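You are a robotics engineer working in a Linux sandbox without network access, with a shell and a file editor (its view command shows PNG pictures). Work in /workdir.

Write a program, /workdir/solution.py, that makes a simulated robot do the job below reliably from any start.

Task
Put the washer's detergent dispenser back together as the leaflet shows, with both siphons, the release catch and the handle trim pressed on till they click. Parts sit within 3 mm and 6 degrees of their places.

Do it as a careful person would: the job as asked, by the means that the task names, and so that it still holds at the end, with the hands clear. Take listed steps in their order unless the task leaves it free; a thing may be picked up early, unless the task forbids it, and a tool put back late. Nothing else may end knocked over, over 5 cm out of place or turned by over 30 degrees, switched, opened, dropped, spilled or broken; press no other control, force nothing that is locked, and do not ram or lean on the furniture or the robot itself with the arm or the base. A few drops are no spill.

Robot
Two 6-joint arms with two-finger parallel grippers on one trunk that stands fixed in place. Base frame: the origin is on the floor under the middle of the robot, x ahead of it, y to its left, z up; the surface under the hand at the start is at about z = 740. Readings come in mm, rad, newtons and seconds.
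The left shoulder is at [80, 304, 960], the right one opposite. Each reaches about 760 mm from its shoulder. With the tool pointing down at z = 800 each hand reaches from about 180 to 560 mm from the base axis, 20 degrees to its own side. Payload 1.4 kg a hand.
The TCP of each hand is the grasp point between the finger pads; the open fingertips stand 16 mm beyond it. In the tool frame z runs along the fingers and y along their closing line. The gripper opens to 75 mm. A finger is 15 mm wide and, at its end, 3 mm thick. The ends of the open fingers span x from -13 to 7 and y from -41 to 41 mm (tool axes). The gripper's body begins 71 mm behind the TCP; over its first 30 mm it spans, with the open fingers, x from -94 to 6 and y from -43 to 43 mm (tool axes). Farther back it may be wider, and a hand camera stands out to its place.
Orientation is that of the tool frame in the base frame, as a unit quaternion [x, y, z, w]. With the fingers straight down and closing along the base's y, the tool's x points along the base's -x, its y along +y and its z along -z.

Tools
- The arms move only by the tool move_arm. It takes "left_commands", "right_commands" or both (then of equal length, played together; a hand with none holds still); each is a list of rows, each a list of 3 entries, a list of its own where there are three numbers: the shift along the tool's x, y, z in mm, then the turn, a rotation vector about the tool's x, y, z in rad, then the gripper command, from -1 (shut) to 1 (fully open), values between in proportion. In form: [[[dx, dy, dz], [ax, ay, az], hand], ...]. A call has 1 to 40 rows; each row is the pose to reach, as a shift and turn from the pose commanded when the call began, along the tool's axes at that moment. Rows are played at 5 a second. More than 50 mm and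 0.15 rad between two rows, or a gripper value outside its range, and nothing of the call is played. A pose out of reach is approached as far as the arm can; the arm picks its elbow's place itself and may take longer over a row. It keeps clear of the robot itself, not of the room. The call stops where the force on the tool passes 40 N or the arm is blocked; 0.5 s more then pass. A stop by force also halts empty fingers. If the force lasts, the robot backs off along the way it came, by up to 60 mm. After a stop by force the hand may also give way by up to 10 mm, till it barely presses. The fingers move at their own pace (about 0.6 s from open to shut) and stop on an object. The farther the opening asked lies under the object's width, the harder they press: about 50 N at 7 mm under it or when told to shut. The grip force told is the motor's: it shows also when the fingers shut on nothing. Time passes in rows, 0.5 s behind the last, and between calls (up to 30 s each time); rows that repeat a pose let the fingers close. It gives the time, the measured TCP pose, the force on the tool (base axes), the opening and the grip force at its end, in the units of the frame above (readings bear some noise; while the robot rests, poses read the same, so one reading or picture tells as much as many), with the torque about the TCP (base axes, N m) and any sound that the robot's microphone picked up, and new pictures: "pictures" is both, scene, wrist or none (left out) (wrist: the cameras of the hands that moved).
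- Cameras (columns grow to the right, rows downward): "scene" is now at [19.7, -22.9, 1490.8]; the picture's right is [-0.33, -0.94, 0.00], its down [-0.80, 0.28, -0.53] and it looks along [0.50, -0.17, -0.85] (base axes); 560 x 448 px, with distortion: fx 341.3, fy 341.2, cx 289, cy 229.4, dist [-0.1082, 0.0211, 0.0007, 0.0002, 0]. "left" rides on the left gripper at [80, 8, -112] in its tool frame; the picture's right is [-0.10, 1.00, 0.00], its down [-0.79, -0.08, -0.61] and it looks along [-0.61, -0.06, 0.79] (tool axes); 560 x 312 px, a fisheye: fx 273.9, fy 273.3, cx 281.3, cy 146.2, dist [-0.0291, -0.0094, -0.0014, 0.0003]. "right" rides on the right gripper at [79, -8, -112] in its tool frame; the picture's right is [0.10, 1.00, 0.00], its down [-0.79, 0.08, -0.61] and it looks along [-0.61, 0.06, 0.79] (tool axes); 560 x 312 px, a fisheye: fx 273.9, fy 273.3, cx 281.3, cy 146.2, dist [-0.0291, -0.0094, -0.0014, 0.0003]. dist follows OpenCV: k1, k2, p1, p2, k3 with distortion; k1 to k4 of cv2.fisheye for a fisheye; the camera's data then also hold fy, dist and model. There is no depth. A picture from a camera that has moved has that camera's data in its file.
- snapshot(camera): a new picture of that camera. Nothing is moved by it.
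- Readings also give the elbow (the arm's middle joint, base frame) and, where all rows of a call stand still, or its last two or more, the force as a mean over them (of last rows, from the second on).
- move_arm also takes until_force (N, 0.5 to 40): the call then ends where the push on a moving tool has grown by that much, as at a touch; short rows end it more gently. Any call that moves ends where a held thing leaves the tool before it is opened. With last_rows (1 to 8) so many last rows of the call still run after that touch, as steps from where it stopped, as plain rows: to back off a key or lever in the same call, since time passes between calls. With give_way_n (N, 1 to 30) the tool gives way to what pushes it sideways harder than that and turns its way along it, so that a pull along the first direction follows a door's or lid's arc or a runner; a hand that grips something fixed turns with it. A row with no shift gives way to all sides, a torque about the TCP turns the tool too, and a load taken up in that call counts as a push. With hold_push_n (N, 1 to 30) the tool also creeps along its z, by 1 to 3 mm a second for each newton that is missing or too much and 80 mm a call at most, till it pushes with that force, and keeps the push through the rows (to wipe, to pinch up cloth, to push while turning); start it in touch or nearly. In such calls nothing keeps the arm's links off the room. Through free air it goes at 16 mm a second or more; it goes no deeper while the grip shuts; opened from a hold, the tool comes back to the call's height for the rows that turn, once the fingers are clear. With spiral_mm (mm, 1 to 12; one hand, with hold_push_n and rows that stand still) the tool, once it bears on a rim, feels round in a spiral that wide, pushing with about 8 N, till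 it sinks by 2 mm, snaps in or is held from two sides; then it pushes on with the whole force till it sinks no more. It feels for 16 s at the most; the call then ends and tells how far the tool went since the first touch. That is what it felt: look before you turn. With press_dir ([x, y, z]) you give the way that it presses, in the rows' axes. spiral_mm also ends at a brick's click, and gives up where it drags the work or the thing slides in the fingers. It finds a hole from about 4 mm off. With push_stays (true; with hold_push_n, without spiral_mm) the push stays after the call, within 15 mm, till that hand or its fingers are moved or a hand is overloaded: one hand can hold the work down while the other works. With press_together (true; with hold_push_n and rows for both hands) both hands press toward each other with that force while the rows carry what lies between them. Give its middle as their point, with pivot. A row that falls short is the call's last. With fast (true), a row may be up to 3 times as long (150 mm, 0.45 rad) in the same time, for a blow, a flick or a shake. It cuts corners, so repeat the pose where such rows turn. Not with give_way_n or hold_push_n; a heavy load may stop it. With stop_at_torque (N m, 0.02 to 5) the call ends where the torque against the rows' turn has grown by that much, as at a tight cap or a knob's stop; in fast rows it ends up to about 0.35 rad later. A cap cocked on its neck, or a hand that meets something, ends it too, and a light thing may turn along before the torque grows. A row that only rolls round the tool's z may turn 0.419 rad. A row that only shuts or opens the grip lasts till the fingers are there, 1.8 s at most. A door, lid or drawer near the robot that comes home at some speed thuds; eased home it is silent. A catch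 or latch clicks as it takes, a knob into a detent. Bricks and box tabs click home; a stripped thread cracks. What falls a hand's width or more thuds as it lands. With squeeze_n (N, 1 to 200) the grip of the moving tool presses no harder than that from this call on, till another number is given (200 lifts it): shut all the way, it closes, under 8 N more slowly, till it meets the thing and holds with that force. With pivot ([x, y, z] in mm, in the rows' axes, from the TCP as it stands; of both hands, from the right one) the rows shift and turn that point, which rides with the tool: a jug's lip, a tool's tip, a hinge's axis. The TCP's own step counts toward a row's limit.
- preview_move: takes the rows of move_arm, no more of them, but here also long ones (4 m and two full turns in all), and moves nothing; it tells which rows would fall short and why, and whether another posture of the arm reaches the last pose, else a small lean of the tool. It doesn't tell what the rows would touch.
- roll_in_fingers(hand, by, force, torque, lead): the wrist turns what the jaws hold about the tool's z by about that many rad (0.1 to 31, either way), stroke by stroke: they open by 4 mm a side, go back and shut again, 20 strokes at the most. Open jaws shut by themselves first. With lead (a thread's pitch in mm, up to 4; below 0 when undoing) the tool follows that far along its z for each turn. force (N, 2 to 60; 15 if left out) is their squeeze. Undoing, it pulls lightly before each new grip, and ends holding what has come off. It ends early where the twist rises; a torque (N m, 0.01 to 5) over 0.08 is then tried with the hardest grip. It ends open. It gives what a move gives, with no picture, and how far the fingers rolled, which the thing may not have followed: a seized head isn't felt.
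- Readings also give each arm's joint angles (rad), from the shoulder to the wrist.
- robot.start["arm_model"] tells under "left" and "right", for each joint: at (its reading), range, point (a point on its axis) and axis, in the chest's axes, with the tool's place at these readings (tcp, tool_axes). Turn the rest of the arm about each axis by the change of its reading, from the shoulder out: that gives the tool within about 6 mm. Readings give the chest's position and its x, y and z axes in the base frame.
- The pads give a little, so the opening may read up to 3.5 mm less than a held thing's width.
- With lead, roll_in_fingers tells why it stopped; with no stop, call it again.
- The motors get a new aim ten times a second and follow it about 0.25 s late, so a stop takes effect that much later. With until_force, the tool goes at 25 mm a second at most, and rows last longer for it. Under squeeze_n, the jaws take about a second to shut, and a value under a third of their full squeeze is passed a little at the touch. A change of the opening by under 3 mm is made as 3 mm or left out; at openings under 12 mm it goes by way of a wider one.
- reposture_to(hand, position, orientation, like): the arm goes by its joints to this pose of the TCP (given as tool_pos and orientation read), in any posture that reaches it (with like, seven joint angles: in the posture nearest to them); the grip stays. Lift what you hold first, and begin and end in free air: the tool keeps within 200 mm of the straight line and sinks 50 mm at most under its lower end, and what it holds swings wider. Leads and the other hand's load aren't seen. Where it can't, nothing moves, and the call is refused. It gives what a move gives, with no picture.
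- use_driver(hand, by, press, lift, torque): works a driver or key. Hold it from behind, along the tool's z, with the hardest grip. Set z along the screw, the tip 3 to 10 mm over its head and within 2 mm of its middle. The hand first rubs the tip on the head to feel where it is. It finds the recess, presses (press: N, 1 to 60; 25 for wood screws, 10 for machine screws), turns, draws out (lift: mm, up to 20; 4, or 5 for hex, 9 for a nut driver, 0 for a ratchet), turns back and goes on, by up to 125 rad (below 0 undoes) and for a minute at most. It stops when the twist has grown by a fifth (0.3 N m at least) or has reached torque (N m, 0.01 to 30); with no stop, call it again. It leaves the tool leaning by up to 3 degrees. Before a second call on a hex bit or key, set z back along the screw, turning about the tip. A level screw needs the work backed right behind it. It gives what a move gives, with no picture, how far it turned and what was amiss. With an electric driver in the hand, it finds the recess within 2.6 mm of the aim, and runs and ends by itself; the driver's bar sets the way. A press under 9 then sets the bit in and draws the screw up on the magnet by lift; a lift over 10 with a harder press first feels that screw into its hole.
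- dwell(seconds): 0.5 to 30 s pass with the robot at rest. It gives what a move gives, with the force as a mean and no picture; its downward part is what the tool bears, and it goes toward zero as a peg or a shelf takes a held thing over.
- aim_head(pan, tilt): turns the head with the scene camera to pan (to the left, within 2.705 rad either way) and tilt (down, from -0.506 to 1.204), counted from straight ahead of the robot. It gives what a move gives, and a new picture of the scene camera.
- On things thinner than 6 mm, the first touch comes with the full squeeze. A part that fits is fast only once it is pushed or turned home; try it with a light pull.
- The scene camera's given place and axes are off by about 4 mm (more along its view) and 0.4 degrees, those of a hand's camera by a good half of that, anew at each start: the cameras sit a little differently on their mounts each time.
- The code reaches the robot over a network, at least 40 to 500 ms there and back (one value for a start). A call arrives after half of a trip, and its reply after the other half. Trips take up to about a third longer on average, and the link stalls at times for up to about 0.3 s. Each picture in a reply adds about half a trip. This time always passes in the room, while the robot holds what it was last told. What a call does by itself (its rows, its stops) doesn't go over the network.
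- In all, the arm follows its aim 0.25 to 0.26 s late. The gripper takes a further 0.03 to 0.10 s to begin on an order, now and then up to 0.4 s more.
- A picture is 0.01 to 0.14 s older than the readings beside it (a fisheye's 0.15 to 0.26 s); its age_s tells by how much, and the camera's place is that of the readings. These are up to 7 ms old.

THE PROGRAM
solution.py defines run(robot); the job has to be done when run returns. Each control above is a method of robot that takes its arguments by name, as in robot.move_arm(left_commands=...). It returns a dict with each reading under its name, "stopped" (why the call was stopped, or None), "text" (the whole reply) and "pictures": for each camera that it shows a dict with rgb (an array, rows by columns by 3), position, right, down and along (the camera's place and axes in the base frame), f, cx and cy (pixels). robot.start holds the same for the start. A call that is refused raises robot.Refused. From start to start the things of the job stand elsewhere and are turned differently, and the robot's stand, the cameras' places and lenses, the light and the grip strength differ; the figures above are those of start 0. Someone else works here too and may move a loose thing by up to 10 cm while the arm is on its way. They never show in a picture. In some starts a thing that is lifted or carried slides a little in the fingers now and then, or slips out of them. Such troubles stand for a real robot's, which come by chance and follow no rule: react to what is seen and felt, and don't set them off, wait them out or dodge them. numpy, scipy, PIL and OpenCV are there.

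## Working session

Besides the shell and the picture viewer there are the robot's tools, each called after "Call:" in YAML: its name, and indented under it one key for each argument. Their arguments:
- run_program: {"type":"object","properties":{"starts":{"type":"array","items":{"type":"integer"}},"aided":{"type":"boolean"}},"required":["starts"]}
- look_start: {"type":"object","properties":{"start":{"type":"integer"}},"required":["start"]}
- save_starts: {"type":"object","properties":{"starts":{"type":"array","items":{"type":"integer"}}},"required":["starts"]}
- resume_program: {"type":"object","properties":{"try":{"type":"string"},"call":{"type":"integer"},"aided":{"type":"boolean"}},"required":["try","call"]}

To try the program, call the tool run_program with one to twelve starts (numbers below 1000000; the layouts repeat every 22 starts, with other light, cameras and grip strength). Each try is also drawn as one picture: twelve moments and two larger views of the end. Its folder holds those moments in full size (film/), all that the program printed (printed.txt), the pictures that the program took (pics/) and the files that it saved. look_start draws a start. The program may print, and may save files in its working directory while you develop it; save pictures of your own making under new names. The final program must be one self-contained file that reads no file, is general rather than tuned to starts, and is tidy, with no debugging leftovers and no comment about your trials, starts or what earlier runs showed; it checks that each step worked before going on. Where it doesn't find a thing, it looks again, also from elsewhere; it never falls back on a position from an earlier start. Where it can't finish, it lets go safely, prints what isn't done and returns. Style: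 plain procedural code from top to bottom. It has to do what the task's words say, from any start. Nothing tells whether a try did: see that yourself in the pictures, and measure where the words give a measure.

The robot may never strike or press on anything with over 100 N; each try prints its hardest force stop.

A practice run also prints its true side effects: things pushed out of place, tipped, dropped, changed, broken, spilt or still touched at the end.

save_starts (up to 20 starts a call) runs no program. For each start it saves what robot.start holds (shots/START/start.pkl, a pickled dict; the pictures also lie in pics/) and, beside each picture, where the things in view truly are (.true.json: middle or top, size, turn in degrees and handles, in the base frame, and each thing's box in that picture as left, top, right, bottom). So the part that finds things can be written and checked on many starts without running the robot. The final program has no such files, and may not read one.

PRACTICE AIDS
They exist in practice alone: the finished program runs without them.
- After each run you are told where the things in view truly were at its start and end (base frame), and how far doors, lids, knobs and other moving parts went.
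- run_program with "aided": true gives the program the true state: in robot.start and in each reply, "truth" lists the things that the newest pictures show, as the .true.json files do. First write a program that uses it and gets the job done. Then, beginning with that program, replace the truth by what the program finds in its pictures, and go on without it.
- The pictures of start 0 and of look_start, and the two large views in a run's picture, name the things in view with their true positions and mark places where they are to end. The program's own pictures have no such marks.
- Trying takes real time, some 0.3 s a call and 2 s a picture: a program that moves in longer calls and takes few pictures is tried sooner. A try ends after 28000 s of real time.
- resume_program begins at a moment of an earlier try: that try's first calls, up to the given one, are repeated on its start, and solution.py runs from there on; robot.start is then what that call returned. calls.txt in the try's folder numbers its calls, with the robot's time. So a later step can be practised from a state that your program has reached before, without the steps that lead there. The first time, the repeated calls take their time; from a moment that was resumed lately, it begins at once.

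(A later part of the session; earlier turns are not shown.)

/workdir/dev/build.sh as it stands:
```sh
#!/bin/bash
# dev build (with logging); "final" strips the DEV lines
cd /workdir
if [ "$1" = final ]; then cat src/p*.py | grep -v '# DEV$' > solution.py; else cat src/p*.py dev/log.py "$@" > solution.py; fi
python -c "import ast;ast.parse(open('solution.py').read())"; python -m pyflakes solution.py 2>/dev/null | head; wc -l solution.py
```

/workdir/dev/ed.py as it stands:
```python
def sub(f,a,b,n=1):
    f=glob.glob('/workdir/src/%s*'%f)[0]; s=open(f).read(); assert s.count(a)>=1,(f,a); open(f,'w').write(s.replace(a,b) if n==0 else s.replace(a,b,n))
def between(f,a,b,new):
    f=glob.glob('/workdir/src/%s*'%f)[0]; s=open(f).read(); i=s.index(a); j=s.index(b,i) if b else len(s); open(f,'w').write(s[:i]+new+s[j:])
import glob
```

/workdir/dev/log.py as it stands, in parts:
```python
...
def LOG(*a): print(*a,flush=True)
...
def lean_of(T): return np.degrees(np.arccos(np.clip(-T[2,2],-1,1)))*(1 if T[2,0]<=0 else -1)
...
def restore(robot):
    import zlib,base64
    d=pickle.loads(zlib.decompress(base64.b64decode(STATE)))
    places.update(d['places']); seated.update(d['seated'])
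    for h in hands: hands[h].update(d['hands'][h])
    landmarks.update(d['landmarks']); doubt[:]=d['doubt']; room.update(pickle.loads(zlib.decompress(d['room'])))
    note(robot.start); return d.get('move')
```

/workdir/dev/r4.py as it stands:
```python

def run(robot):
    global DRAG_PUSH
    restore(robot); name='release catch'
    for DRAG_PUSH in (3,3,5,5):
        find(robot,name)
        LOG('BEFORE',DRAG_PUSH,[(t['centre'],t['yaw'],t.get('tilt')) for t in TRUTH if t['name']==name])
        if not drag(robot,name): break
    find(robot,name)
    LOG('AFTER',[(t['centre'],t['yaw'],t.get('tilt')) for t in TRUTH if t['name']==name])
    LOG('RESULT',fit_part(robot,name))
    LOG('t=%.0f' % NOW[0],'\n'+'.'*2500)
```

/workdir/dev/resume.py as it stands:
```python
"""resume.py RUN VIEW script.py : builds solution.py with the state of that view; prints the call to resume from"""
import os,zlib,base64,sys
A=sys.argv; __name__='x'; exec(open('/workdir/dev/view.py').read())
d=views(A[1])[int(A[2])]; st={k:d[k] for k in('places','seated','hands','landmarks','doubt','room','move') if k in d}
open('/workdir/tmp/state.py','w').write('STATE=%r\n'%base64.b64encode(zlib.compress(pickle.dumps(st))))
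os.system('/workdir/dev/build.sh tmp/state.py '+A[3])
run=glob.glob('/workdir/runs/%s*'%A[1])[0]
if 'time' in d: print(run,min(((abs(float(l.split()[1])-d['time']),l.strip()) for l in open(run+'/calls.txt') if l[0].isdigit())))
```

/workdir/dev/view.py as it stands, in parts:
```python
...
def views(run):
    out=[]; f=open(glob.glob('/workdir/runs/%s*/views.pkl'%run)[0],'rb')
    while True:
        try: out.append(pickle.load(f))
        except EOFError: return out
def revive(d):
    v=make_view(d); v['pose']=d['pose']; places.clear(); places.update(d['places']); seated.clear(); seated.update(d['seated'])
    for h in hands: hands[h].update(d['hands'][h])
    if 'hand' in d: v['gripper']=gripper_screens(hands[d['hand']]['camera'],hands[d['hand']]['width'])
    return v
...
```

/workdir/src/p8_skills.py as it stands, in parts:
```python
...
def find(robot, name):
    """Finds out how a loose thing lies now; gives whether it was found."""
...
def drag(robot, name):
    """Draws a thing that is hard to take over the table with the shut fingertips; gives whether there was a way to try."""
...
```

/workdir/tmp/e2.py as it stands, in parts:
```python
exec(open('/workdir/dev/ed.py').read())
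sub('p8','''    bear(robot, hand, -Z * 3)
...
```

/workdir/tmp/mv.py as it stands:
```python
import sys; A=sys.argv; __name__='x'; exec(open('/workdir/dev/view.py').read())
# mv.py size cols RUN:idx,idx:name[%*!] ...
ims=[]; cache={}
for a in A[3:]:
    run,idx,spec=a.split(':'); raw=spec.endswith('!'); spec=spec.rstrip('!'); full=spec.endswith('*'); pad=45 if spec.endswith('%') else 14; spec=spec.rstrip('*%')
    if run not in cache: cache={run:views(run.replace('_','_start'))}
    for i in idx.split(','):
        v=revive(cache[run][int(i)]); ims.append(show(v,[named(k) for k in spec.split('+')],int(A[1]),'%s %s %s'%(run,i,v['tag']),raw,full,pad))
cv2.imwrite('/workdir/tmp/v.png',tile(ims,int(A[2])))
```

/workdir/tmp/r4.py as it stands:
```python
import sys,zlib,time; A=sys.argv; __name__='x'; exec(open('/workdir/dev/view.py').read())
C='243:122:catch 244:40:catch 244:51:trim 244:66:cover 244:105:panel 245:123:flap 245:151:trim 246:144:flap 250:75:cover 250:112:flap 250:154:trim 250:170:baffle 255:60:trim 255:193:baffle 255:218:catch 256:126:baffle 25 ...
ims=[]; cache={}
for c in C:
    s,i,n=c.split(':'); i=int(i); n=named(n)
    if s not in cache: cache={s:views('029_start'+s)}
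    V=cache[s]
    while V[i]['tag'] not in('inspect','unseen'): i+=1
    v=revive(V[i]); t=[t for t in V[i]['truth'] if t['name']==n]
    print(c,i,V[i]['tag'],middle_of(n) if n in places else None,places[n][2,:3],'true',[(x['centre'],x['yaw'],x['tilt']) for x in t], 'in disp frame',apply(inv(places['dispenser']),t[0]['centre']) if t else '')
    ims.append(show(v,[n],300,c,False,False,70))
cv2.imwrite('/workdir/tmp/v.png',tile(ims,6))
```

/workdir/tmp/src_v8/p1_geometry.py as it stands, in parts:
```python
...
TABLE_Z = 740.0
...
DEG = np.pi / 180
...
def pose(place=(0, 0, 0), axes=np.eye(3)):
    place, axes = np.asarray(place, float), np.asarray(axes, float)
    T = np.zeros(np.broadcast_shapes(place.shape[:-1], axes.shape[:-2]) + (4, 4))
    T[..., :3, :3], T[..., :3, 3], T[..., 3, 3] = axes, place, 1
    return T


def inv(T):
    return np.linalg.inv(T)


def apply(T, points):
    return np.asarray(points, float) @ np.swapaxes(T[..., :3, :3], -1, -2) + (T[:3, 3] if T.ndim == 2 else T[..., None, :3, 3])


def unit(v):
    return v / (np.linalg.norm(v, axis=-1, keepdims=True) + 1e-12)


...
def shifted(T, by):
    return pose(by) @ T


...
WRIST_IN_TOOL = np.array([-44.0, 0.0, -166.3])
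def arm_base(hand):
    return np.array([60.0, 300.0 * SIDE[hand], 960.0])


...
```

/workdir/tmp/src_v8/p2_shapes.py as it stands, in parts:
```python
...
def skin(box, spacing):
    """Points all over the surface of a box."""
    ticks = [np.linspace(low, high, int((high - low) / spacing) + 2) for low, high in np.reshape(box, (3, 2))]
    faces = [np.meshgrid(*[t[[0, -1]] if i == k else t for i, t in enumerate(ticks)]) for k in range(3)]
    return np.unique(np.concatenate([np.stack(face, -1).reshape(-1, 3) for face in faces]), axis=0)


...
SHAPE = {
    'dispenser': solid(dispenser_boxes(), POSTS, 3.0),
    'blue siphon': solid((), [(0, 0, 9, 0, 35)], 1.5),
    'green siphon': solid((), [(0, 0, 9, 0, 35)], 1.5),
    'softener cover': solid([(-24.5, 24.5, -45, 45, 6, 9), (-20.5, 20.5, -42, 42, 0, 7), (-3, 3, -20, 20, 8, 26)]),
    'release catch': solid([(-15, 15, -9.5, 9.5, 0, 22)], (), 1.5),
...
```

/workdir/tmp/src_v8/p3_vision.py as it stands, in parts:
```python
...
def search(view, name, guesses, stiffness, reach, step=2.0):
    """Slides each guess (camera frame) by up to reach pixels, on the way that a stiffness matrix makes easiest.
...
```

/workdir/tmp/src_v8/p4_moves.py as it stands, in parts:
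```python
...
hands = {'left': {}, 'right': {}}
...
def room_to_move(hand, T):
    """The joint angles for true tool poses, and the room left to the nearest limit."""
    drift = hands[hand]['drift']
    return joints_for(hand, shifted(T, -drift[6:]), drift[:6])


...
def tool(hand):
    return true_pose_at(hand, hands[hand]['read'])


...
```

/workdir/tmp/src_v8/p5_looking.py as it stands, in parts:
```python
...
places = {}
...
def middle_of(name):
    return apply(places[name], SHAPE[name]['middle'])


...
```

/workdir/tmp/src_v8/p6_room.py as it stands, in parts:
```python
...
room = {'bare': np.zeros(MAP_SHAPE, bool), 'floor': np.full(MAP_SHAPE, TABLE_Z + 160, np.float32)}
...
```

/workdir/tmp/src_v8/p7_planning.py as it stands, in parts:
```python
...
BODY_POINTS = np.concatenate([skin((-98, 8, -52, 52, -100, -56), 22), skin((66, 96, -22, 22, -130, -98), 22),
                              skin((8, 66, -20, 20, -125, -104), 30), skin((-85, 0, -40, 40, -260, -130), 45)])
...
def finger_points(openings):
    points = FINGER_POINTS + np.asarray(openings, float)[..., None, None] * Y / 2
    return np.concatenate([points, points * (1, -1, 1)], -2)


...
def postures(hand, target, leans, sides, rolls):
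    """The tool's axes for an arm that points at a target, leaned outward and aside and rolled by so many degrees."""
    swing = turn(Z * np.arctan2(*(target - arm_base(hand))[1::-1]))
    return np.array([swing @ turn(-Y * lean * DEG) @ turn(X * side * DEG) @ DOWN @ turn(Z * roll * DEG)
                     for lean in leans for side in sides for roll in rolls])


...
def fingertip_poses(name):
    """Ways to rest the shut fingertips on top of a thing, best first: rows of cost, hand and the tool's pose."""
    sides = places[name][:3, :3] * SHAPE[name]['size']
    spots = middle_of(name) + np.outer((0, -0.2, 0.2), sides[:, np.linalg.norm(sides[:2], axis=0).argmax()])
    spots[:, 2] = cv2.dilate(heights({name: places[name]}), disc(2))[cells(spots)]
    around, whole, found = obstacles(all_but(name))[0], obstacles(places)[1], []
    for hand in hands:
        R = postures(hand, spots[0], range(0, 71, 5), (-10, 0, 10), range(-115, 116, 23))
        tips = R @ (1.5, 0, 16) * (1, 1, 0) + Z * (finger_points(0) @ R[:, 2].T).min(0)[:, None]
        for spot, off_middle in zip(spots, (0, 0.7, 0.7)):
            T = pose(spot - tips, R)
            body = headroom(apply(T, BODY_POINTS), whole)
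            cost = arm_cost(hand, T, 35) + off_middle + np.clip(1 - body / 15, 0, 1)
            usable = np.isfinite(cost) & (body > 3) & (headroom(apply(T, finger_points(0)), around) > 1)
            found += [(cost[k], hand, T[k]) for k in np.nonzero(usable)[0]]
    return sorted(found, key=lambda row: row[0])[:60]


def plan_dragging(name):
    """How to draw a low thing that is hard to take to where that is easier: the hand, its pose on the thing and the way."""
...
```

```bash
cd /workdir; python - <<'E'
__name__='x'; exec(open('/workdir/dev/view.py').read())
V=views('040_start344')
for i,v in enumerate(V[:60]):
    if v['tag']=='pick': print(i,'%.0f'%v['time'],end='; ')
E
echo; grep -vE '^\.{100}' runs/040_start344/printed.txt | grep -A8 "^plan release" | head -24 | cut -c1-150; python tmp/mv.py 440 3 "040_344:50,51,52,53,54,55:release catch*"
```

```text
51 1144; 52 1146; 53 1148; 54 1150; 55 1153; 
plan release catch 18.6 right w19+33 lean 56->50 skew 35 roll -40->72 m 0.39 0.69 to [430. -45.] up [0. 0. 1.] yaw 59 gap 24
  pick 0.92 [20.8  2.4 47. ][ 0.1 -0.   0.3] anchor [3.  0.2 1.4]
#51   pick 0.76 [14.3 -2.  17.4][-0.2  0.6  0.3] anchor [ 5.  -2.7  1.3]
#52   pick 0.10 [-10.5 -11.   -3.7][ 1.  -0.9 -0.3] anchor [ 5.  -2.7  1.3]
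#53   pick 0.11 [2.5 3.4 0.1][-0.5  0.4 -0.1] anchor [ 5.  -2.7  1.3]
#54   pick 0.28 [-1.2 -0.9  1.1][ 0.4 -0.2  0.1] anchor [ 5.  -2.7  1.3]
#55   shut 0.0 [5.6 0.  5.5][ 0. -5. -0.]
inspect release catch right 1.00 [718.4 -92.  750.8] [-0.  0.  1.]
#56 mouth release catch 22.0 0.11
--
plan release catch 16.1 right w19+28 lean 56->49 skew 31 roll -47->-66 m 0.39 0.71 to [295.  90.] up [0. 0. 1.] yaw 30 gap 24
  pick 0.91 [23.7  0.6 45.5][0.4 0.5 0.9] anchor [ 3.8 -0.9  1.2]
#78   pick 0.79 [10.9 -3.4 18.4][0.5 0.6 0.1] anchor [ 5.6 -2.1  1.7]
#79   pick 0.00 [-6.2 -6.2 -1.5][ 0.5 -0.4 -0.3] anchor [ 5.6 -2.1  1.7]
#80   pick 0.12 [-9.1 -7.7 -5.1][ 0.5 -0.9 -0.5] anchor [ 5.6 -2.1  1.7]
#81   pick 0.00 [-1.1 -1.1 -1.5][ 0.  -0.   0.1] anchor [ 5.6 -2.1  1.7]
#82   shut 0.0 [19.7  0.   9.1][ 0.  -0.5 -0. ]
inspect release catch right 0.34 [827.6   9.2 756.1] [-1.  0.  0.]
#83 inspect release catch right 1.00 [718.2 -93.1 750.7] [0. 0. 1.]
--
plan release catch 16.1 right w19+28 lean 56->50 skew 31 roll -47->72 m 0.39 0.69 to [430. -45.] up [0. 0. 1.] yaw 59 gap 24
  pick 0.97 [23.3 -0.1 45.7][0.5 0.4 1. ] anchor [ 3.5 -0.5  1.4]
#106   pick 0.80 [17.3  3.8 19.5][-0.8  1.1  0.1] anchor [ 3.1 -2.8 -1.2]
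#107   pick 0.00 [-16.8 -17.6  -5. ][ 2.2 -1.8 -0.9] anchor [ 3.1 -2.8 -1.2]
```

View /workdir/tmp/v.png

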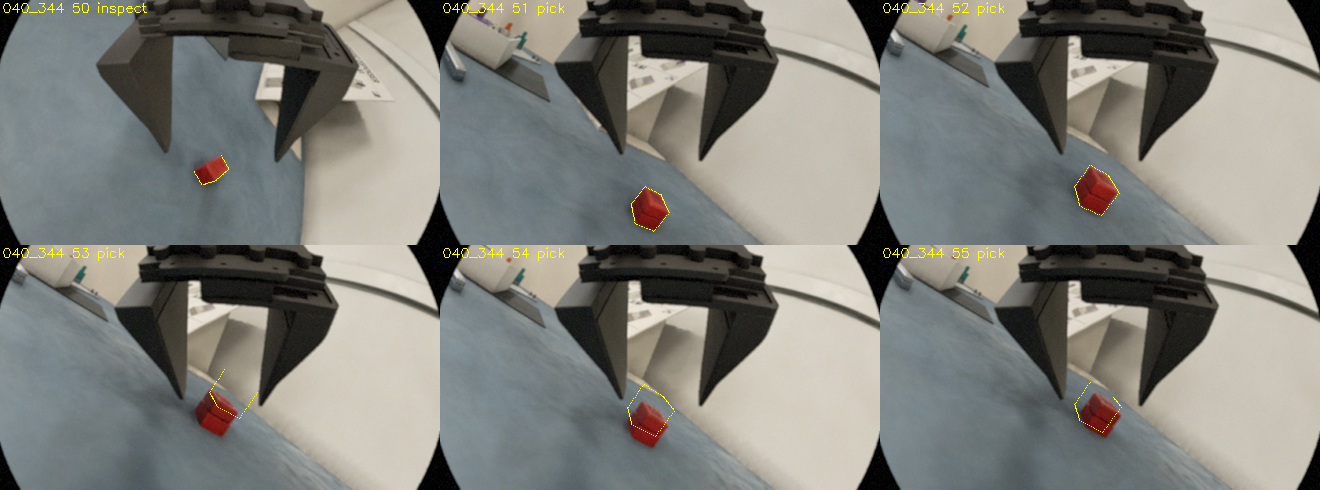

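```bash
cd /workdir; cat > tmp/k2.py <<'E'
import sys,re; A=sys.argv; __name__='x'; exec(open('/workdir/dev/view.py').read())
n1=len(skin((-98, 8, -52, 52, -100, -56), 22)); n2=n1+len(skin((66, 96, -22, 22, -130, -98), 22))
for d in sorted(glob.glob('/workdir/runs/0[34][02489]_start*')):
    run=d.split('/')[-1]
    try: V=views(run)
    except Exception as e: continue
    txt=open(d+'/printed.txt').read()
    for i,v in enumerate(V[:-1]):
        if v['tag']!='pick' or V[i+1]['tag']=='pick': continue
        h=v['hand']; hands[h].update(v['hands'][h]); T=tool(h); P=apply(T,BODY_POINTS)[:,2]-TABLE_Z
        if P.min()<26:
            m=re.search(r'pick (\S+) [^\n]*\n#%d +([^\n]{0,12})'%i,txt)
            print(run[:3],run[9:],i,v['move']['name'][:8],'lean %d tilt %d'%(lean_of(T),np.degrees(np.arcsin(T[2,1]))),'body %.0f cam %.0f rest %.0f'%(P[:n1].min(),P[n1:n2].min(),P[n2:].min()),m and m.groups())
E
python tmp/k2.py; sed -n 127,147p src/p2_shapes.py; grep -n "'release catch'" src/p2_shapes.py | head -4 | cut -c1-220
```

```text
032 265 36 blue sip lean 50 tilt 0 body 48 cam 8 rest 35 ('0.95', 'shut 0.0 [ 0')
032 265 43 blue sip lean 49 tilt 0 body 49 cam 9 rest 36 ('0.94', 'shut 16.8 [0')
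032 265 73 green si lean 50 tilt 0 body 51 cam 11 rest 38 ('0.34', 'shut 16.8 [ ')
032 266 8 blue sip lean 50 tilt 0 body 48 cam 7 rest 34 ('0.24', 'shut 16.7 [4')
032 266 42 green si lean 49 tilt 0 body 50 cam 9 rest 36 ('0.75', 'shut 16.8 [ ')
032 268 32 blue sip lean 50 tilt 0 body 48 cam 8 rest 34 ('0.94', 'shut 16.9 [ ')
032 268 51 green si lean 49 tilt 0 body 48 cam 8 rest 35 ('0.74', 'shut 16.9 [0')
032 269 16 green si lean 49 tilt 0 body 46 cam 6 rest 33 ('0.80', 'shut 17.1 [ ')
032 269 33 blue sip lean 50 tilt 0 body 49 cam 9 rest 36 ('0.33', 'shut 17.1 [3')
032 270 30 blue sip lean 49 tilt 0 body 51 cam 10 rest 37 ('0.76', 'shut 16.8 [ ')
032 270 58 green si lean 49 tilt 0 body 50 cam 10 rest 36 ('0.78', 'shut 16.8 [ ')
032 270 79 softener lean 49 tilt 0 body 59 cam 19 rest 46 ('0.30', 'shut 5.0 [ 1')
032 272 32 blue sip lean 50 tilt 0 body 47 cam 7 rest 34 ('0.92', 'shut 16.5 [2')
032 272 61 green si lean 49 tilt 0 body 48 cam 8 rest 35 ('0.92', 'shut 17.1 [ ')
032 277 31 blue sip lean 49 tilt 0 body 48 cam 8 rest 34 ('0.96', 'shut 16.8 [-')
032 277 53 green si lean 49 tilt 0 body 49 cam 10 rest 37 ('0.78', 'shut 16.8 [ ')
032 278 38 blue sip lean 49 tilt 0 body 51 cam 11 rest 38 ('0.56', 'shut 16.8 [ ')
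032 278 67 green si lean 49 tilt 0 body 42 cam 3 rest 30 ('0.08', 'shut 16.8 [-')
032 278 91 softener lean 49 tilt 0 body 59 cam 19 rest 46 ('0.74', 'shut 5.0 [-1')
032 278 132 release  lean 46 tilt -1 body 31 cam -4 rest 22 ('0.00', 'shut 0.0 [14')
032 278 145 release  lean 49 tilt 0 body 58 cam 18 rest 45 ('0.93', 'shut 29.0 [1')
032 278 154 release  lean 50 tilt 0 body 45 cam 5 rest 32 ('0.89', 'shut 29.0 [ ')
032 279 22 blue sip lean 50 tilt 0 body 48 cam 7 rest 34 ('0.71', 'shut 16.9 [ ')
032 279 40 green si lean 50 tilt 0 body 45 cam 5 rest 32 ('0.67', 'shut 16.7 [-')
032 281 35 blue sip lean 49 tilt 0 body 48 cam 8 rest 34 ('0.90', 'shut 16.8 [-')
032 281 52 green si lean 49 tilt 0 body 48 cam 7 rest 34 ('0.73', 'shut 16.8 [ ')
032 281 97 gel flap lean 70 tilt 0 body 83 cam 14 rest 44 ('0.86', 'shut 20.8 [ ')
032 282 27 blue sip lean 49 tilt 0 body 45 cam 5 rest 32 ('0.41', 'shut 16.8 [ ')
032 282 55 green si lean 49 tilt 0 body 46 cam 6 rest 33 ('0.96', 'shut 16.3 [ ')
032 282 325 gel flap lean 70 tilt 0 body 84 cam 16 rest 46 ('0.92', 'shut 20.7 [ ')
032 284 41 blue sip lean 49 tilt 0 body 49 cam 9 rest 36 ('0.84', 'shut 16.9 [ ')
032 284 70 green si lean 50 tilt 0 body 45 cam 5 rest 32 ('0.83', 'shut 16.8 [-')
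034 287 39 blue sip lean 49 tilt 0 body 47 cam 7 rest 34 ('1.00', 'shut 16.9 [-')
034 287 69 green si lean 49 tilt 0 body 49 cam 9 rest 35 ('1.00', 'shut 16.9 [ ')
034 287 158 bleach b lean -30 tilt 0 body 20 cam 139 rest 90 ('0.88', 'shut 20.8 [-')
034 287 215 front pa lean -63 tilt -63 body 16 cam 64 rest 60 ('0.49', 'shut 15.6 [-')
034 289 31 blue sip lean 50 tilt 0 body 46 cam 6 rest 33 ('0.78', 'shut 16.6 [ ')
034 289 53 green si lean 49 tilt 0 body 50 cam 9 rest 36 ('0.00', 'shut 17.0 [ ')
034 289 96 release  lean 49 tilt 0 body 56 cam 16 rest 43 ('0.75', 'shut 18.1 [ ')
034 289 186 front pa lean 64 tilt -63 body 22 cam 66 rest 65 ('0.66', 'shut 15.5 [0')
034 290 33 blue sip lean 50 tilt 0 body 46 cam 5 rest 32 ('0.79', 'shut 17.0 [-')
034 290 53 green si lean 50 tilt 0 body 46 cam 6 rest 33 ('0.46', 'shut 16.7 [ ')
034 290 68 green si lean 50 tilt 0 body 46 cam 5 rest 32 ('0.89', 'shut 17.0 [-')
034 290 146 bleach b lean 49 tilt 0 body 53 cam 14 rest 41 ('0.31', 'shut 20.8 [ ')
034 291 14 green si lean 50 tilt 0 body 46 cam 6 rest 33 ('0.76', 'shut 16.9 [ ')
034 291 32 blue sip lean 50 tilt 0 body 49 cam 9 rest 36 ('0.94', 'shut 16.9 [-')
034 293 15 blue sip lean 49 tilt 0 body 45 cam 5 rest 32 ('0.03', 'shut 16.8 [ ')
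034 293 45 green si lean 49 tilt 0 body 52 cam 12 rest 39 ('0.76', 'shut 16.8 [1')
034 293 98 release  lean -39 tilt 0 body 8 cam 146 rest 74 ('1.00', 'shut 18.5 [-')
034 293 115 release  lean 50 tilt 0 body 56 cam 15 rest 42 ('0.97', 'shut 18.4 [ ')
034 293 197 handle t lean -31 tilt -9 body 12 cam 134 rest 84 ('0.75', 'shut 15.6 [1')
034 295 41 blue sip lean 50 tilt 0 body 46 cam 5 rest 32 ('0.91', 'shut 16.8 [-')
034 295 72 green si lean 49 tilt 0 body 49 cam 9 rest 35 ('0.72', 'shut 16.8 [ ')
034 296 16 blue sip lean 49 tilt 0 body 46 cam 6 rest 33 ('0.40', 'shut 16.8 [ ')
034 296 55 green si lean 50 tilt 0 body 45 cam 4 rest 31 ('0.95', 'shut 16.8 [1')
034 296 61 green si lean 49 tilt 0 body 44 cam 5 rest 31 ('0.77', 'shut 16.5 [ ')
034 296 146 gel flap lean -30 tilt 0 body 19 cam 138 rest 90 ('0.87', 'shut 21.0 [-')
034 298 26 blue sip lean 49 tilt 0 body 46 cam 6 rest 32 ('0.77', 'shut 16.8 [ ')
034 298 42 blue sip lean 50 tilt 0 body 47 cam 7 rest 34 ('0.95', 'shut 16.8 [ ')
034 298 70 green si lean 50 tilt 0 body 51 cam 10 rest 37 ('0.88', 'shut 17.1 [ ')
034 298 153 gel flap lean -29 tilt 0 body 18 cam 136 rest 89 ('0.85', 'shut 21.0 [-')
034 298 230 front pa lean -63 tilt 63 body 14 cam 59 rest 57 ('0.67', 'shut 15.6 [-')
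034 302 39 blue sip lean 49 tilt 0 body 47 cam 7 rest 34 ('0.89', 'shut 17.0 [-')
034 302 58 green si lean 49 tilt 0 body 47 cam 7 rest 34 ('0.88', 'shut 17.0 [-')
034 302 129 gel flap lean -31 tilt 0 body 19 cam 140 rest 89 ('0.85', 'shut 21.1 [-')
034 305 25 blue sip lean 49 tilt 0 body 51 cam 11 rest 38 ('0.83', 'shut 16.9 [0')
034 305 50 green si lean 50 tilt 0 body 47 cam 6 rest 33 ('0.94', 'shut 16.9 [ ')
034 305 63 green si lean 49 tilt 0 body 46 cam 6 rest 33 ('1.00', 'shut 16.9 [ ')
038 308 25 blue sip lean 49 tilt 0 body 45 cam 5 rest 32 ('0.74', 'shut 17.0 [0')
038 308 46 green si lean 50 tilt 0 body 47 cam 7 rest 34 ('0.95', 'shut 17.0 [ ')
038 311 36 blue sip lean 50 tilt 0 body 51 cam 10 rest 37 ('0.79', 'shut 16.8 [0')
038 311 57 green si lean 50 tilt 0 body 49 cam 8 rest 35 ('0.00', 'shut 17.0 [ ')
038 315 9 green si lean 49 tilt 0 body 48 cam 8 rest 35 ('0.59', 'shut 17.0 [ ')
038 315 35 blue sip lean 50 tilt 0 body 43 cam 3 rest 30 ('0.00', 'shut 16.7 [ ')
038 317 43 blue sip lean 49 tilt 0 body 49 cam 9 rest 36 ('0.86', 'shut 17.0 [-')
038 317 74 green si lean 49 tilt 0 body 51 cam 11 rest 37 ('0.92', 'shut 17.0 [ ')
038 318 17 blue sip lean 50 tilt 0 body 50 cam 9 rest 36 ('0.78', 'shut 16.8 [2')
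038 318 54 green si lean 50 tilt 0 body 43 cam 2 rest 29 ('0.16', 'shut 16.0 [-')
038 319 42 blue sip lean 49 tilt 0 body 46 cam 6 rest 33 ('0.72', 'shut 17.1 [-')
038 319 73 green si lean 50 tilt 0 body 47 cam 7 rest 34 ('0.19', 'shut 17.1 [-')
038 319 94 softener lean 49 tilt 0 body 56 cam 16 rest 43 ('0.71', 'shut 5.1 [-3')
038 320 25 blue sip lean 50 tilt 0 body 47 cam 6 rest 33 ('0.78', 'shut 17.1 [-')
038 320 51 green si lean 49 tilt 0 body 54 cam 14 rest 41 ('0.35', 'shut 17.1 [ ')
038 324 37 blue sip lean 50 tilt 0 body 66 cam 25 rest 52 ('0.00', 'inspect blue')
038 324 44 blue sip lean 50 tilt 0 body 48 cam 7 rest 34 ('0.86', 'shut 17.1 [ ')
038 324 65 green si lean 50 tilt 0 body 49 cam 8 rest 35 ('0.94', 'shut 16.7 [ ')
038 325 32 blue sip lean 50 tilt 0 body 44 cam 4 rest 31 ('0.88', 'shut 17.2 [-')
038 325 53 green si lean 49 tilt 0 body 47 cam 7 rest 34 ('0.74', 'shut 17.2 [ ')
038 325 106 gel flap lean 69 tilt 0 body 83 cam 15 rest 45 ('0.88', 'shut 21.1 [ ')
038 326 27 blue sip lean 50 tilt 0 body 45 cam 4 rest 31 ('0.24', 'shut 16.8 [ ')
038 326 58 green si lean 49 tilt 0 body 44 cam 4 rest 31 ('1.00', 'shut 16.8 [-')
038 327 33 blue sip lean 49 tilt 0 body 49 cam 9 rest 36 ('0.93', 'shut 17.0 [-')
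038 327 60 green si lean 50 tilt 0 body 46 cam 5 rest 32 ('0.82', 'shut 16.8 [-')
038 329 9 blue sip lean 49 tilt 0 body 49 cam 9 rest 36 ('0.79', 'shut 16.8 [ ')
038 329 40 green si lean 49 tilt 0 body 50 cam 11 rest 37 ('0.53', 'shut 16.8 [ ')
039 330 18 blue sip lean 50 tilt 0 body 47 cam 6 rest 33 ('0.64', 'shut 16.9 [ ')
039 330 36 green si lean 49 tilt 0 body 48 cam 8 rest 34 ('0.84', 'shut 17.0 [-')
039 330 107 gel flap lean -30 tilt 0 body 17 cam 136 rest 88 ('0.89', 'shut 20.8 [-')
039 331 38 blue sip lean 50 tilt 0 body 45 cam 4 rest 31 ('0.98', 'shut 16.8 [ ')
039 331 68 green si lean 49 tilt 0 body 50 cam 11 rest 38 ('0.11', 'shut 0.0 [0.')
039 331 74 green si lean 51 tilt 0 body 52 cam 10 rest 37 ('0.15', 'shut 16.6 [ ')
039 332 9 blue sip lean 49 tilt 0 body 48 cam 8 rest 35 ('0.47', 'shut 17.0 [3')
039 332 43 green si lean 49 tilt 0 body 47 cam 8 rest 34 ('0.58', 'shut 16.7 [-')
039 334 33 blue sip lean 49 tilt 0 body 48 cam 8 rest 35 ('0.92', 'shut 16.9 [ ')
039 334 60 green si lean 50 tilt 0 body 47 cam 6 rest 33 ('0.84', 'shut 16.9 [ ')
039 335 14 green si lean 50 tilt 0 body 49 cam 8 rest 35 ('0.91', 'shut 17.3 [ ')
039 335 28 blue sip lean 50 tilt 0 body 49 cam 9 rest 36 ('0.29', 'shut 17.1 [3')
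039 336 31 blue sip lean 50 tilt 0 body 47 cam 7 rest 34 ('0.76', 'shut 16.8 [-')
039 336 58 green si lean 49 tilt 0 body 50 cam 10 rest 37 ('0.86', 'shut 16.8 [ ')
039 336 80 softener lean 49 tilt 0 body 57 cam 17 rest 44 ('0.75', 'shut 4.9 [-1')
039 338 32 blue sip lean 50 tilt 0 body 46 cam 5 rest 32 ('0.15', 'shut 16.2 [ ')
039 338 61 green si lean 50 tilt 0 body 48 cam 7 rest 34 ('0.95', 'shut 16.9 [ ')
039 343 38 blue sip lean 49 tilt 0 body 46 cam 7 rest 33 ('0.88', 'shut 17.2 [ ')
039 343 58 green si lean 49 tilt 0 body 49 cam 9 rest 35 ('0.88', 'shut 17.2 [ ')
039 344 33 blue sip lean 49 tilt 0 body 49 cam 9 rest 36 ('0.33', 'shut 16.9 [-')
039 344 66 green si lean 50 tilt 0 body 44 cam 3 rest 30 ('0.28', 'shut 16.8 [3')
039 344 89 softener lean 49 tilt 0 body 61 cam 21 rest 48 ('0.79', 'shut 4.9 [ 1')
039 344 132 release  lean 56 tilt -29 body 31 cam 11 rest 35 ('0.00', 'shut 0.0 [19')
039 344 145 release  lean 50 tilt 14 body 30 cam 0 rest 26 ('0.00', 'shut 0.0 [-6')
039 344 161 release  lean 49 tilt 0 body 48 cam 9 rest 36 ('0.54', 'shut 0.0 [-8')
039 344 175 release  lean 49 tilt 0 body 53 cam 13 rest 40 ('0.88', 'shut 29.2 [ ')
039 344 184 release  lean 50 tilt 0 body 46 cam 5 rest 32 ('0.89', 'shut 29.2 [-')
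039 345 21 blue sip lean 49 tilt 0 body 49 cam 9 rest 36 ('0.64', 'shut 17.1 [ ')
039 345 44 green si lean 49 tilt 0 body 47 cam 7 rest 33 ('0.84', 'shut 16.8 [-')
039 347 34 blue sip lean 49 tilt 0 body 47 cam 7 rest 34 ('0.91', 'shut 17.1 [ ')
039 347 55 green si lean 49 tilt 0 body 46 cam 6 rest 33 ('0.69', 'shut 17.1 [-')
039 347 103 gel flap lean 70 tilt 0 body 83 cam 15 rest 45 ('0.90', 'shut 21.0 [-')
039 347 185 gel flap lean -30 tilt 0 body 20 cam 139 rest 91 ('0.86', 'shut 21.2 [-')
039 350 37 blue sip lean 49 tilt 0 body 47 cam 7 rest 34 ('0.75', 'shut 17.0 [-')
039 350 65 green si lean 50 tilt 0 body 47 cam 6 rest 33 ('0.88', 'shut 16.7 [ ')
040 344 55 release  lean 55 tilt -29 body 30 cam 11 rest 35 ('0.28', 'shut 0.0 [5.')
040 344 82 release  lean 56 tilt -30 body 27 cam 8 rest 32 ('0.00', 'shut 0.0 [19')
040 344 110 release  lean 54 tilt -29 body 15 cam -3 rest 21 ('0.02', 'shut 0.0 [1.')
040 344 137 release  lean 53 tilt -29 body 15 cam -3 rest 21 ('0.00', 'shut 0.0 [1.')
040 344 159 release  lean 55 tilt -29 body 27 cam 8 rest 32 ('0.09', 'shut 0.0 [9.')
# Where the fingers can hold a thing: the point between their pads, their closing line, the width there, and a cost.
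SIPHON_HOLDS = [((0, 0, z), (np.cos(a), np.sin(a), 0), 18, 0) for z in (31, 22) for a in np.arange(6) * np.pi / 6] + [((0, 0, 4), Y, 18, 0)]
PLATE_HOLDS = [((0, 0, 57), Y, 4, 0), ((0, 0, 56), X, 22, 0.6), ((0, 0, 60), X, 22, 1.0)]
LYING_PANEL_HOLDS = [((x, 18, 53), X, 8, 5) for x in (-55, 55)] + [((x, 0, 33), Z, 66, 2 + abs(x) / 40) for x in (-80, 0, 80)]
HOLDS = {
    'dispenser': [((-12, y, 39), X, 4, (y / 50) ** 2) for y in (-70, -50, -25, 24, 68)],
    'blue siphon': SIPHON_HOLDS,
    'green siphon': SIPHON_HOLDS,
    'softener cover': [((0, y, 20), X, 6, abs(y) / 40) for y in (-12, 0, 12)] + [((0, 0, 20), Y, 40, 0.4)],
    'release catch': [((0, 0, z), axis, width, 0) for z in (17, 11, 5) for axis, width in ((X, 30), (Y, 19))],
    'gel flap': PLATE_HOLDS,
    'bleach baffle': PLATE_HOLDS,
    'front panel': [((x, 0, z), Y, 16, (x / 60) ** 2) for x in (-80, -20, 0, 20, 80) for z in (60, 50)] + LYING_PANEL_HOLDS,
    'handle trim': [((x, 0, 9), Y, 16, (x / 35) ** 2) for x in (-40, -20, 0, 20, 40)],
}
# By how many degrees the fingers may meet a loose thing askew: about the vertical, and about the thing's length.
SKEWS = {'softener cover': ((0, 15, 30), (0, 15, 30)), 'release catch': ((0, 10, 20), (0, 15, 30)),
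         'blue siphon': ((0, 15, 30), (0, 15, 30)), 'green siphon': ((0, 15, 30), (0, 15, 30)),
         'front panel': ((0, 10), (0, 10, 20, 30)), 'handle trim': ((0, 12, 25, 40), (0, 10, 20))}


95:    'release catch': solid([(-15, 15, -9.5, 9.5, 0, 22)], (), 1.5),
106:         'softener cover': [Z, (0.62, 0, -0.785)], 'release catch': [Z, X, Y, -X, -Y, -Z], 'gel flap': [Z, Y, X],
109:ROUNDING = {'release catch': 1.5, 'blue siphon': 1.5, 'green siphon': 1.5, 'gel flap': 3.0, 'bleach baffle': 3.0}
111:        'release catch': (335, 385), 'softener cover': (35, 88)}
```

```bash
cd /workdir; cat > tmp/k3.py <<'E'
import sys,re; A=sys.argv; __name__='x'; exec(open('/workdir/dev/view.py').read())
v=revive(views('040_start344')[1]); h='right'
print(hands[h]['drift'][:6]/DEG)
for lean in (25,30,35,40,45,50):
    row=[]
    for d in (620,640,660,680,700,720):
        tip=arm_base(h)*(1,1,0)+(d*np.cos(.33),d*np.sin(.33),TABLE_Z+10)
        R=postures(h,tip,(lean,),(0,),(0,))[0]; T=pose(tip-R@(6,0,16),R)
        row.append('%d:%.2f/%.2f'%(d,room_to_move(h,T)[1],room_to_move(h,shifted(T,Z*35))[1]))
    print(lean,row,'body %.0f'%(apply(T,BODY_POINTS)[:,2].min()-TABLE_Z))
E
python tmp/k3.py; grep -n "def joints_for" -A26 src/p1_geometry.py; sed -n 100,113p src/p2_shapes.py
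```

```text
[ 0.42 -1.07 -0.78 -6.2   1.37  0.03]
25 ['620:-0.55/-0.59', '640:-0.75/-0.79', '660:-0.95/-0.99', '680:-1.15/-1.19', '700:-1.35/-1.38', '720:-1.55/-1.58'] body 74
30 ['620:-0.33/-0.37', '640:-0.53/-0.56', '660:-0.73/-0.76', '680:-0.93/-0.96', '700:-1.13/-1.16', '720:-1.33/-1.36'] body 64
35 ['620:-0.11/-0.14', '640:-0.31/-0.34', '660:-0.51/-0.54', '680:-0.71/-0.74', '700:-0.91/-0.94', '720:-1.11/-1.14'] body 52
40 ['620:0.10/0.07', '640:-0.10/-0.13', '660:-0.30/-0.33', '680:-0.50/-0.53', '700:-0.70/-0.73', '720:-0.90/-0.92'] body 39
45 ['620:0.30/0.28', '640:0.10/0.08', '660:-0.10/-0.12', '680:-0.30/-0.32', '700:-0.50/-0.52', '720:-0.70/-0.72'] body 27
50 ['620:0.48/0.47', '640:0.28/0.27', '660:0.08/0.07', '680:-0.12/-0.13', '700:-0.32/-0.33', '720:-0.52/-0.53'] body 14
85:def joints_for(hand, T, errors=0):
86-    """Joint angles for tool poses, less their errors, and the room left to the nearest limit (below 0: out of reach)."""
87-    s, R = SIDE[hand], T[..., :3, :3]
88-    wrist = T[..., :3, 3] + R @ WRIST_IN_TOOL - arm_base(hand)
89-    swing = np.arctan2(wrist[..., 1], wrist[..., 0])
90-    cos, sin, along = np.cos(swing), np.sin(swing), R[..., 2]
91-    lean = np.arctan2(along[..., 0] * cos + along[..., 1] * sin, -along[..., 2])
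92-    aside = np.arcsin(np.clip(along[..., 1] * cos - along[..., 0] * sin, -1, 1))
93-    out = np.hypot(wrist[..., 0], wrist[..., 1]) - SHOULDER_OUT - WRIST_LINK * np.sin(lean)
94-    up = wrist[..., 2] + WRIST_LINK * np.cos(lean)
95-    a, b, span = UPPER_ARM, np.hypot(FOREARM, FOREARM_RISE), np.hypot(out, up)
96-    bend = np.arccos(np.clip((span ** 2 - a * a - b * b) / (2 * a * b), -1, 0.99))
97-    shoulder = np.arctan2(out, up) - np.arctan2(b * np.sin(bend), a + b * np.cos(bend))
98-    elbow = bend + np.arctan2(FOREARM_RISE, FOREARM)
99-    level = -np.stack([np.cos(lean) * cos, np.cos(lean) * sin, np.sin(lean)], -1)
100-    roll = np.arctan2(np.sum(np.cross(level, R[..., 0]) * along, -1), np.sum(level * R[..., 0], -1))
101-    q = np.stack([-s * swing, shoulder, elbow, np.pi - lean - shoulder - elbow, np.pi / 2 + s * aside, -s * roll], -1) - errors
102-    return q, np.minimum(np.minimum(q - JOINT_LOW, JOINT_HIGH - q).min(-1), (a + b - span) / 100)
103-
104-
105-def arm_points(hand, q):
106-    """Shoulder, elbow and the two wrist points, with the tool's axes."""
107-    s = SIDE[hand]
108-    swing, fore, lean = -s * q[0], q[1] + q[2], np.pi - q[1] - q[2] - q[3]
109-    out = np.cumsum([SHOULDER_OUT, UPPER_ARM * np.sin(q[1]), FOREARM * np.sin(fore) - FOREARM_RISE * np.cos(fore),
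110-                     WRIST_LINK * np.sin(lean)])
111-    up = np.cumsum([0, UPPER_ARM * np.cos(q[1]), FOREARM * np.cos(fore) + FOREARM_RISE * np.sin(fore),
    'rest': solid(rest_boxes(), (), 4.0),
    'leaflet': solid([(-210, 210, 0, 4, 0, 297)], (), 8.0),
    'fingers': open_fingers(),
}
# The ways a thing can rest: the direction in its own frame that then points up, first as it is usually found.
RESTS = {'dispenser': [Z], 'rest': [Z], 'leaflet': [(0, -0.5, 0.866)], 'blue siphon': [X, Z, -Z], 'green siphon': [X, Z, -Z],
         'softener cover': [Z, (0.62, 0, -0.785)], 'release catch': [Z, X, Y, -X, -Y, -Z], 'gel flap': [Z, Y, X],
         'bleach baffle': [Z, Y, X], 'front panel': [Z, Y, -Y, (0, -0.9, 0.44)], 'handle trim': [Z]}
SIPHONS, PLATES = ('blue siphon', 'green siphon'), ('gel flap', 'bleach baffle')
ROUNDING = {'release catch': 1.5, 'blue siphon': 1.5, 'green siphon': 1.5, 'gel flap': 3.0, 'bleach baffle': 3.0}
HUES = {'blue siphon': (95, 155), 'gel flap': (160, 197), 'green siphon': (198, 250), 'bleach baffle': (270, 328),
        'release catch': (335, 385), 'softener cover': (35, 88)}

# The parts in the leaflet's order: their seat in the dispenser, how far above it they meet their guide,
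```

```bash
cd /workdir; cat > tmp/e3.py <<'E'
exec(open('/workdir/dev/ed.py').read())
sub('p7','''        tips = R @ (1.5, 0, 16)''','''        R = R[np.abs(R[:, 2, 1]) < 0.1]  # so that the pads' ends touch
        tips = R @ (1.5, 0, 16)''')
sub('p7','range(0, 71, 5), (-10, 0, 10), range(-115, 116, 23))','range(0, 71, 3), (-10, 0, 10), range(-115, 116, 23))')
E
python tmp/e3.py; cat > dev/r4.py <<'E'

def run(robot):
    global DRAG_PUSH
    restore(robot); name='release catch'
    for DRAG_PUSH in (3,2,3):
        find(robot,name)
        LOG('BEFORE',DRAG_PUSH,[(t['centre'],t['yaw'],t.get('tilt')) for t in TRUTH if t['name']==name])
        if not drag(robot,name): break
    find(robot,name)
    LOG('AFTER',[(t['centre'],t['yaw'],t.get('tilt')) for t in TRUTH if t['name']==name])
    LOG('t=%.0f' % NOW[0],'\n'+'.'*2500)
E
cat > tmp/k4.py <<'E'
import sys,re,zlib; A=sys.argv; __name__='x'; exec(open('/workdir/dev/view.py').read())
d=views('040_start344')[0]; v=revive(d); room.update(pickle.loads(zlib.decompress(d['room'])))
n='release catch'
for c,h,T in fingertip_poses(n)[:6]: print('%.1f'%c,h,'lean %d'%lean_of(T),room_to_move(h,T),'%.0f'%(apply(T,BODY_POINTS)[:,2].min()-TABLE_Z),apply(T,(6,0,16.))-middle_of(n))
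plan_dragging(n)
E
python tmp/k4.py | cut -c1-200;  python dev/resume.py 039_start344 104 dev/r4.py
```

```text
plan drag release catch inf 0 None
2251 solution.py
/workdir/runs/039_start344 (0.0, '217 726.0 s move_arm')
```

```bash
cd /workdir; cat > tmp/k5.py <<'E'
import sys,re,zlib; A=sys.argv; __name__='x'; exec(open('/workdir/dev/view.py').read())
d=views('040_start344')[0]; v=revive(d); room.update(pickle.loads(zlib.decompress(d['room'])))
n='release catch'; h='right'; m=middle_of(n); print(m,np.linalg.norm((m-arm_base(h))[:2]),arm_base(h),WRIST_IN_TOOL,hands[h]['drift'][6:])
for roll in (0,-23,-46,-69,-92,-115):
  for lean in (48,51,54,57,60,63):
    for side in (0,):
        R=postures(h,m,(lean,),(side,),(roll,))[0]
        tips = R @ (1.5, 0, 16) * (1, 1, 0) + Z * (finger_points(0) @ R[2]).min()
        T=pose(m+Z*11-tips,R); print('r%d l%d m%.2f b%.0f'%(roll,lean,room_to_move(h,T)[1],apply(T,BODY_POINTS)[:,2].min()-TABLE_Z),end=' | ')
  print()
E
python tmp/k5.py
```

```text
[717.33 -85.96 750.7 ] 691.3039536313994 [  60. -300.  960.] [ -44.     0.  -166.3] [-33.41  -2.4   -3.61]
r0 l48 m-0.28 b32 | r0 l51 m-0.17 b24 | r0 l54 m-0.07 b17 | r0 l57 m0.02 b9 | r0 l60 m0.11 b2 | r0 l63 m0.19 b-6 | 
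r-23 l48 m-0.25 b31 | r-23 l51 m-0.15 b24 | r-23 l54 m-0.05 b16 | r-23 l57 m0.04 b9 | r-23 l60 m0.13 b1 | r-23 l63 m0.20 b-6 | 
r-46 l48 m-0.19 b41 | r-46 l51 m-0.09 b34 | r-46 l54 m0.00 b27 | r-46 l57 m0.09 b20 | r-46 l60 m0.17 b13 | r-46 l63 m0.24 b6 | 
r-69 l48 m-0.09 b35 | r-69 l51 m0.00 b31 | r-69 l54 m0.08 b26 | r-69 l57 m0.16 b22 | r-69 l60 m0.23 b17 | r-69 l63 m0.29 b13 | 
r-92 l48 m0.02 b30 | r-92 l51 m0.10 b26 | r-92 l54 m0.18 b21 | r-92 l57 m0.24 b16 | r-92 l60 m0.29 b12 | r-92 l63 m0.34 b7 | 
r-115 l48 m0.09 b9 | r-115 l51 m0.09 b8 | r-115 l54 m0.09 b7 | r-115 l57 m0.08 b7 | r-115 l60 m0.08 b6 | r-115 l63 m0.08 b5 | 
```

```bash
cd /workdir; cp tmp/src_v8/p7_planning.py src/
cat > dev/r4.py <<'E'

def run(robot):
    global DRAG_PUSH,plan_dragging
    restore(robot); name='release catch'
    for DRAG_PUSH,kind in VARIANTS:
        find(robot,name)
        LOG('BEFORE',DRAG_PUSH,kind,[(t['centre'],t['yaw'],t.get('tilt')) for t in TRUTH if t['name']==name])
        hand='right'; m=middle_of(name); inward=unit((arm_base(hand)-m)*(1,1,0))
        axes=[s*a for a in places[name][:3,:3].T if abs(a[2])<.3 for s in (1,-1)]; axes.sort(key=lambda a:-a@inward)
        top=apply(places[name],SHAPE[name]['corners'])[:,2].max()
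        spot=m*(1,1,0)+Z*top; way=inward*60
        if kind=='hook': spot=spot-inward*(-(apply(places[name],SHAPE[name]['corners'])-m)@inward).max()-inward*3
        else: way=axes[kind]*45
        for lean in range(40,70,2):
            R=postures(hand,m,(lean,),(0,),(-92,))[0]
            T=pose(spot-(R @ (1.5, 0, 16) * (1, 1, 0) + Z * (finger_points(0) @ R[2]).min()),R)
            if room_to_move(hand,T)[1]>(.07 if kind=='hook' else .2): break
        LOG('lean',lean,room_to_move(hand,T)[1],way)
        plan=(hand,inv(places[name])@T,way); plan_dragging=lambda n:plan
        drag(robot,name)
    find(robot,name)
    LOG('AFTER',[(t['centre'],t['yaw'],t.get('tilt')) for t in TRUTH if t['name']==name])
    LOG('t=%.0f' % NOW[0],'\n'+'.'*2500)
VARIANTS=[(2,'hook'),(2,'hook'),(2,0),(2,0),(2,1)]
E
python dev/resume.py 039_start344 104 dev/r4.py
```

```text
2263 solution.py
/workdir/runs/039_start344 (0.0, '217 726.0 s move_arm')
```

Call:
resume_program:
  try: "039_start344"
  call: 217
  aided: true

```text
start 344: the program ran to its end; ended at 857 s after 54 calls; force stops 0; side effects: none; picture: runs/041_start344/film.png
truly, at the start (base frame, mm): detergent dispenser middle [542.0, 242.0, 768.0], turned -88.0 degrees; gel flap middle [528.0, 570.0, 779.0], turned -124.0 degrees; bleach baffle middle [472.0, 487.0, 779.0], turned -124.0 degrees; softener cover middle [654.0, 10.0, 753.0], turned 53.0 degrees; front panel middle [307.0, 285.0, 776.0], turned -81.0 degrees; blue siphon middle [549.0, -13.0, 749.0], turned -159.0 degrees; green siphon middle [337.0, -99.0, 749.0], turned 13.0 degrees; release catch middle [711.0, -89.0, 751.0], turned 67.0 degrees; handle trim middle [477.0, 64.0, 747.0], turned 134.0 degrees; drying mat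 middle [532.0, 242.0, 741.0], turned -88.0 degrees; slotted rest middle [533.0, 506.0, 750.0], turned -124.0 degrees
truly, at the end (base frame, mm): detergent dispenser middle [463.0, 242.0, 768.0], turned 179.0 degrees; gel flap middle [528.0, 570.0, 779.0], turned -124.0 degrees; bleach baffle middle [472.0, 487.0, 779.0], turned -124.0 degrees; softener cover middle [452.0, 193.0, 800.0], turned -1.0 degrees; front panel middle [307.0, 285.0, 776.0], turned -81.0 degrees; green siphon middle [407.0, 186.0, 768.0], turned -72.0 degrees; release catch middle [714.0, -91.0, 751.0], turned 66.0 degrees; handle trim middle [477.0, 64.0, 747.0], turned 134.0 degrees; drying mat middle [532.0, 242.0, 741.0], turned -88.0 degrees; slotted rest middle [533.0, 506.0, 750.0], turned -124.0 degrees
..........................................................................................................................................................................................................................................................................................................................................................................................................................................................................................................................................................................................................................................................................................................................................................................................................................................................................................................................................................................................................................................................................................................................................................................................................................................................................................................................................................................................................................................................................................................................................................................................................................................................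.........................................................................................................................................................................................................................................................................................................................................................................................................................................................................................................................................................................................................................................................................................................................................................................................................................................................................................................................................
```

```bash
cd /workdir; grep -vE '^\.{100}' runs/041_start344/printed.txt | grep -E "BEFORE|AFTER|RESULT|lean|close in|>>" | sed 's/np.float64//g; s/array//g' | cut -c1-150 | head -50
```

```text
BEFORE 2 hook [([711.0, -89.0, 751.0], 67.0, 0)]
lean 60 0.0999920591011977 [-57.1 -18.5   0. ]
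BEFORE 2 hook [([711.0, -89.0, 751.0], 67.0, 0)]
lean 60 0.09032146608815196 [-57.2 -18.3   0. ]
#4 #5    >> stops so far: 1 | stopped in row 8 (right hand): the arm was blocked (hand on something outside); the commanded pose is now the measured o
BEFORE 2 0 [([713.0, -88.0, 751.0], 67.0, 0)]
lean 58 0.21973871030700023 [-41.4  17.6   0. ]
BEFORE 2 0 [([713.0, -88.0, 751.0], 67.0, 0)]
lean 56 0.20542412787167053 [-41.5  17.3  -0. ]
BEFORE 2 1 [([713.0, -88.0, 751.0], 67.0, 0)]
lean 56 0.2023176062866611 [-17.  -41.7  -0. ]
AFTER [([714.0, -91.0, 751.0], 66.0, 0)]
```

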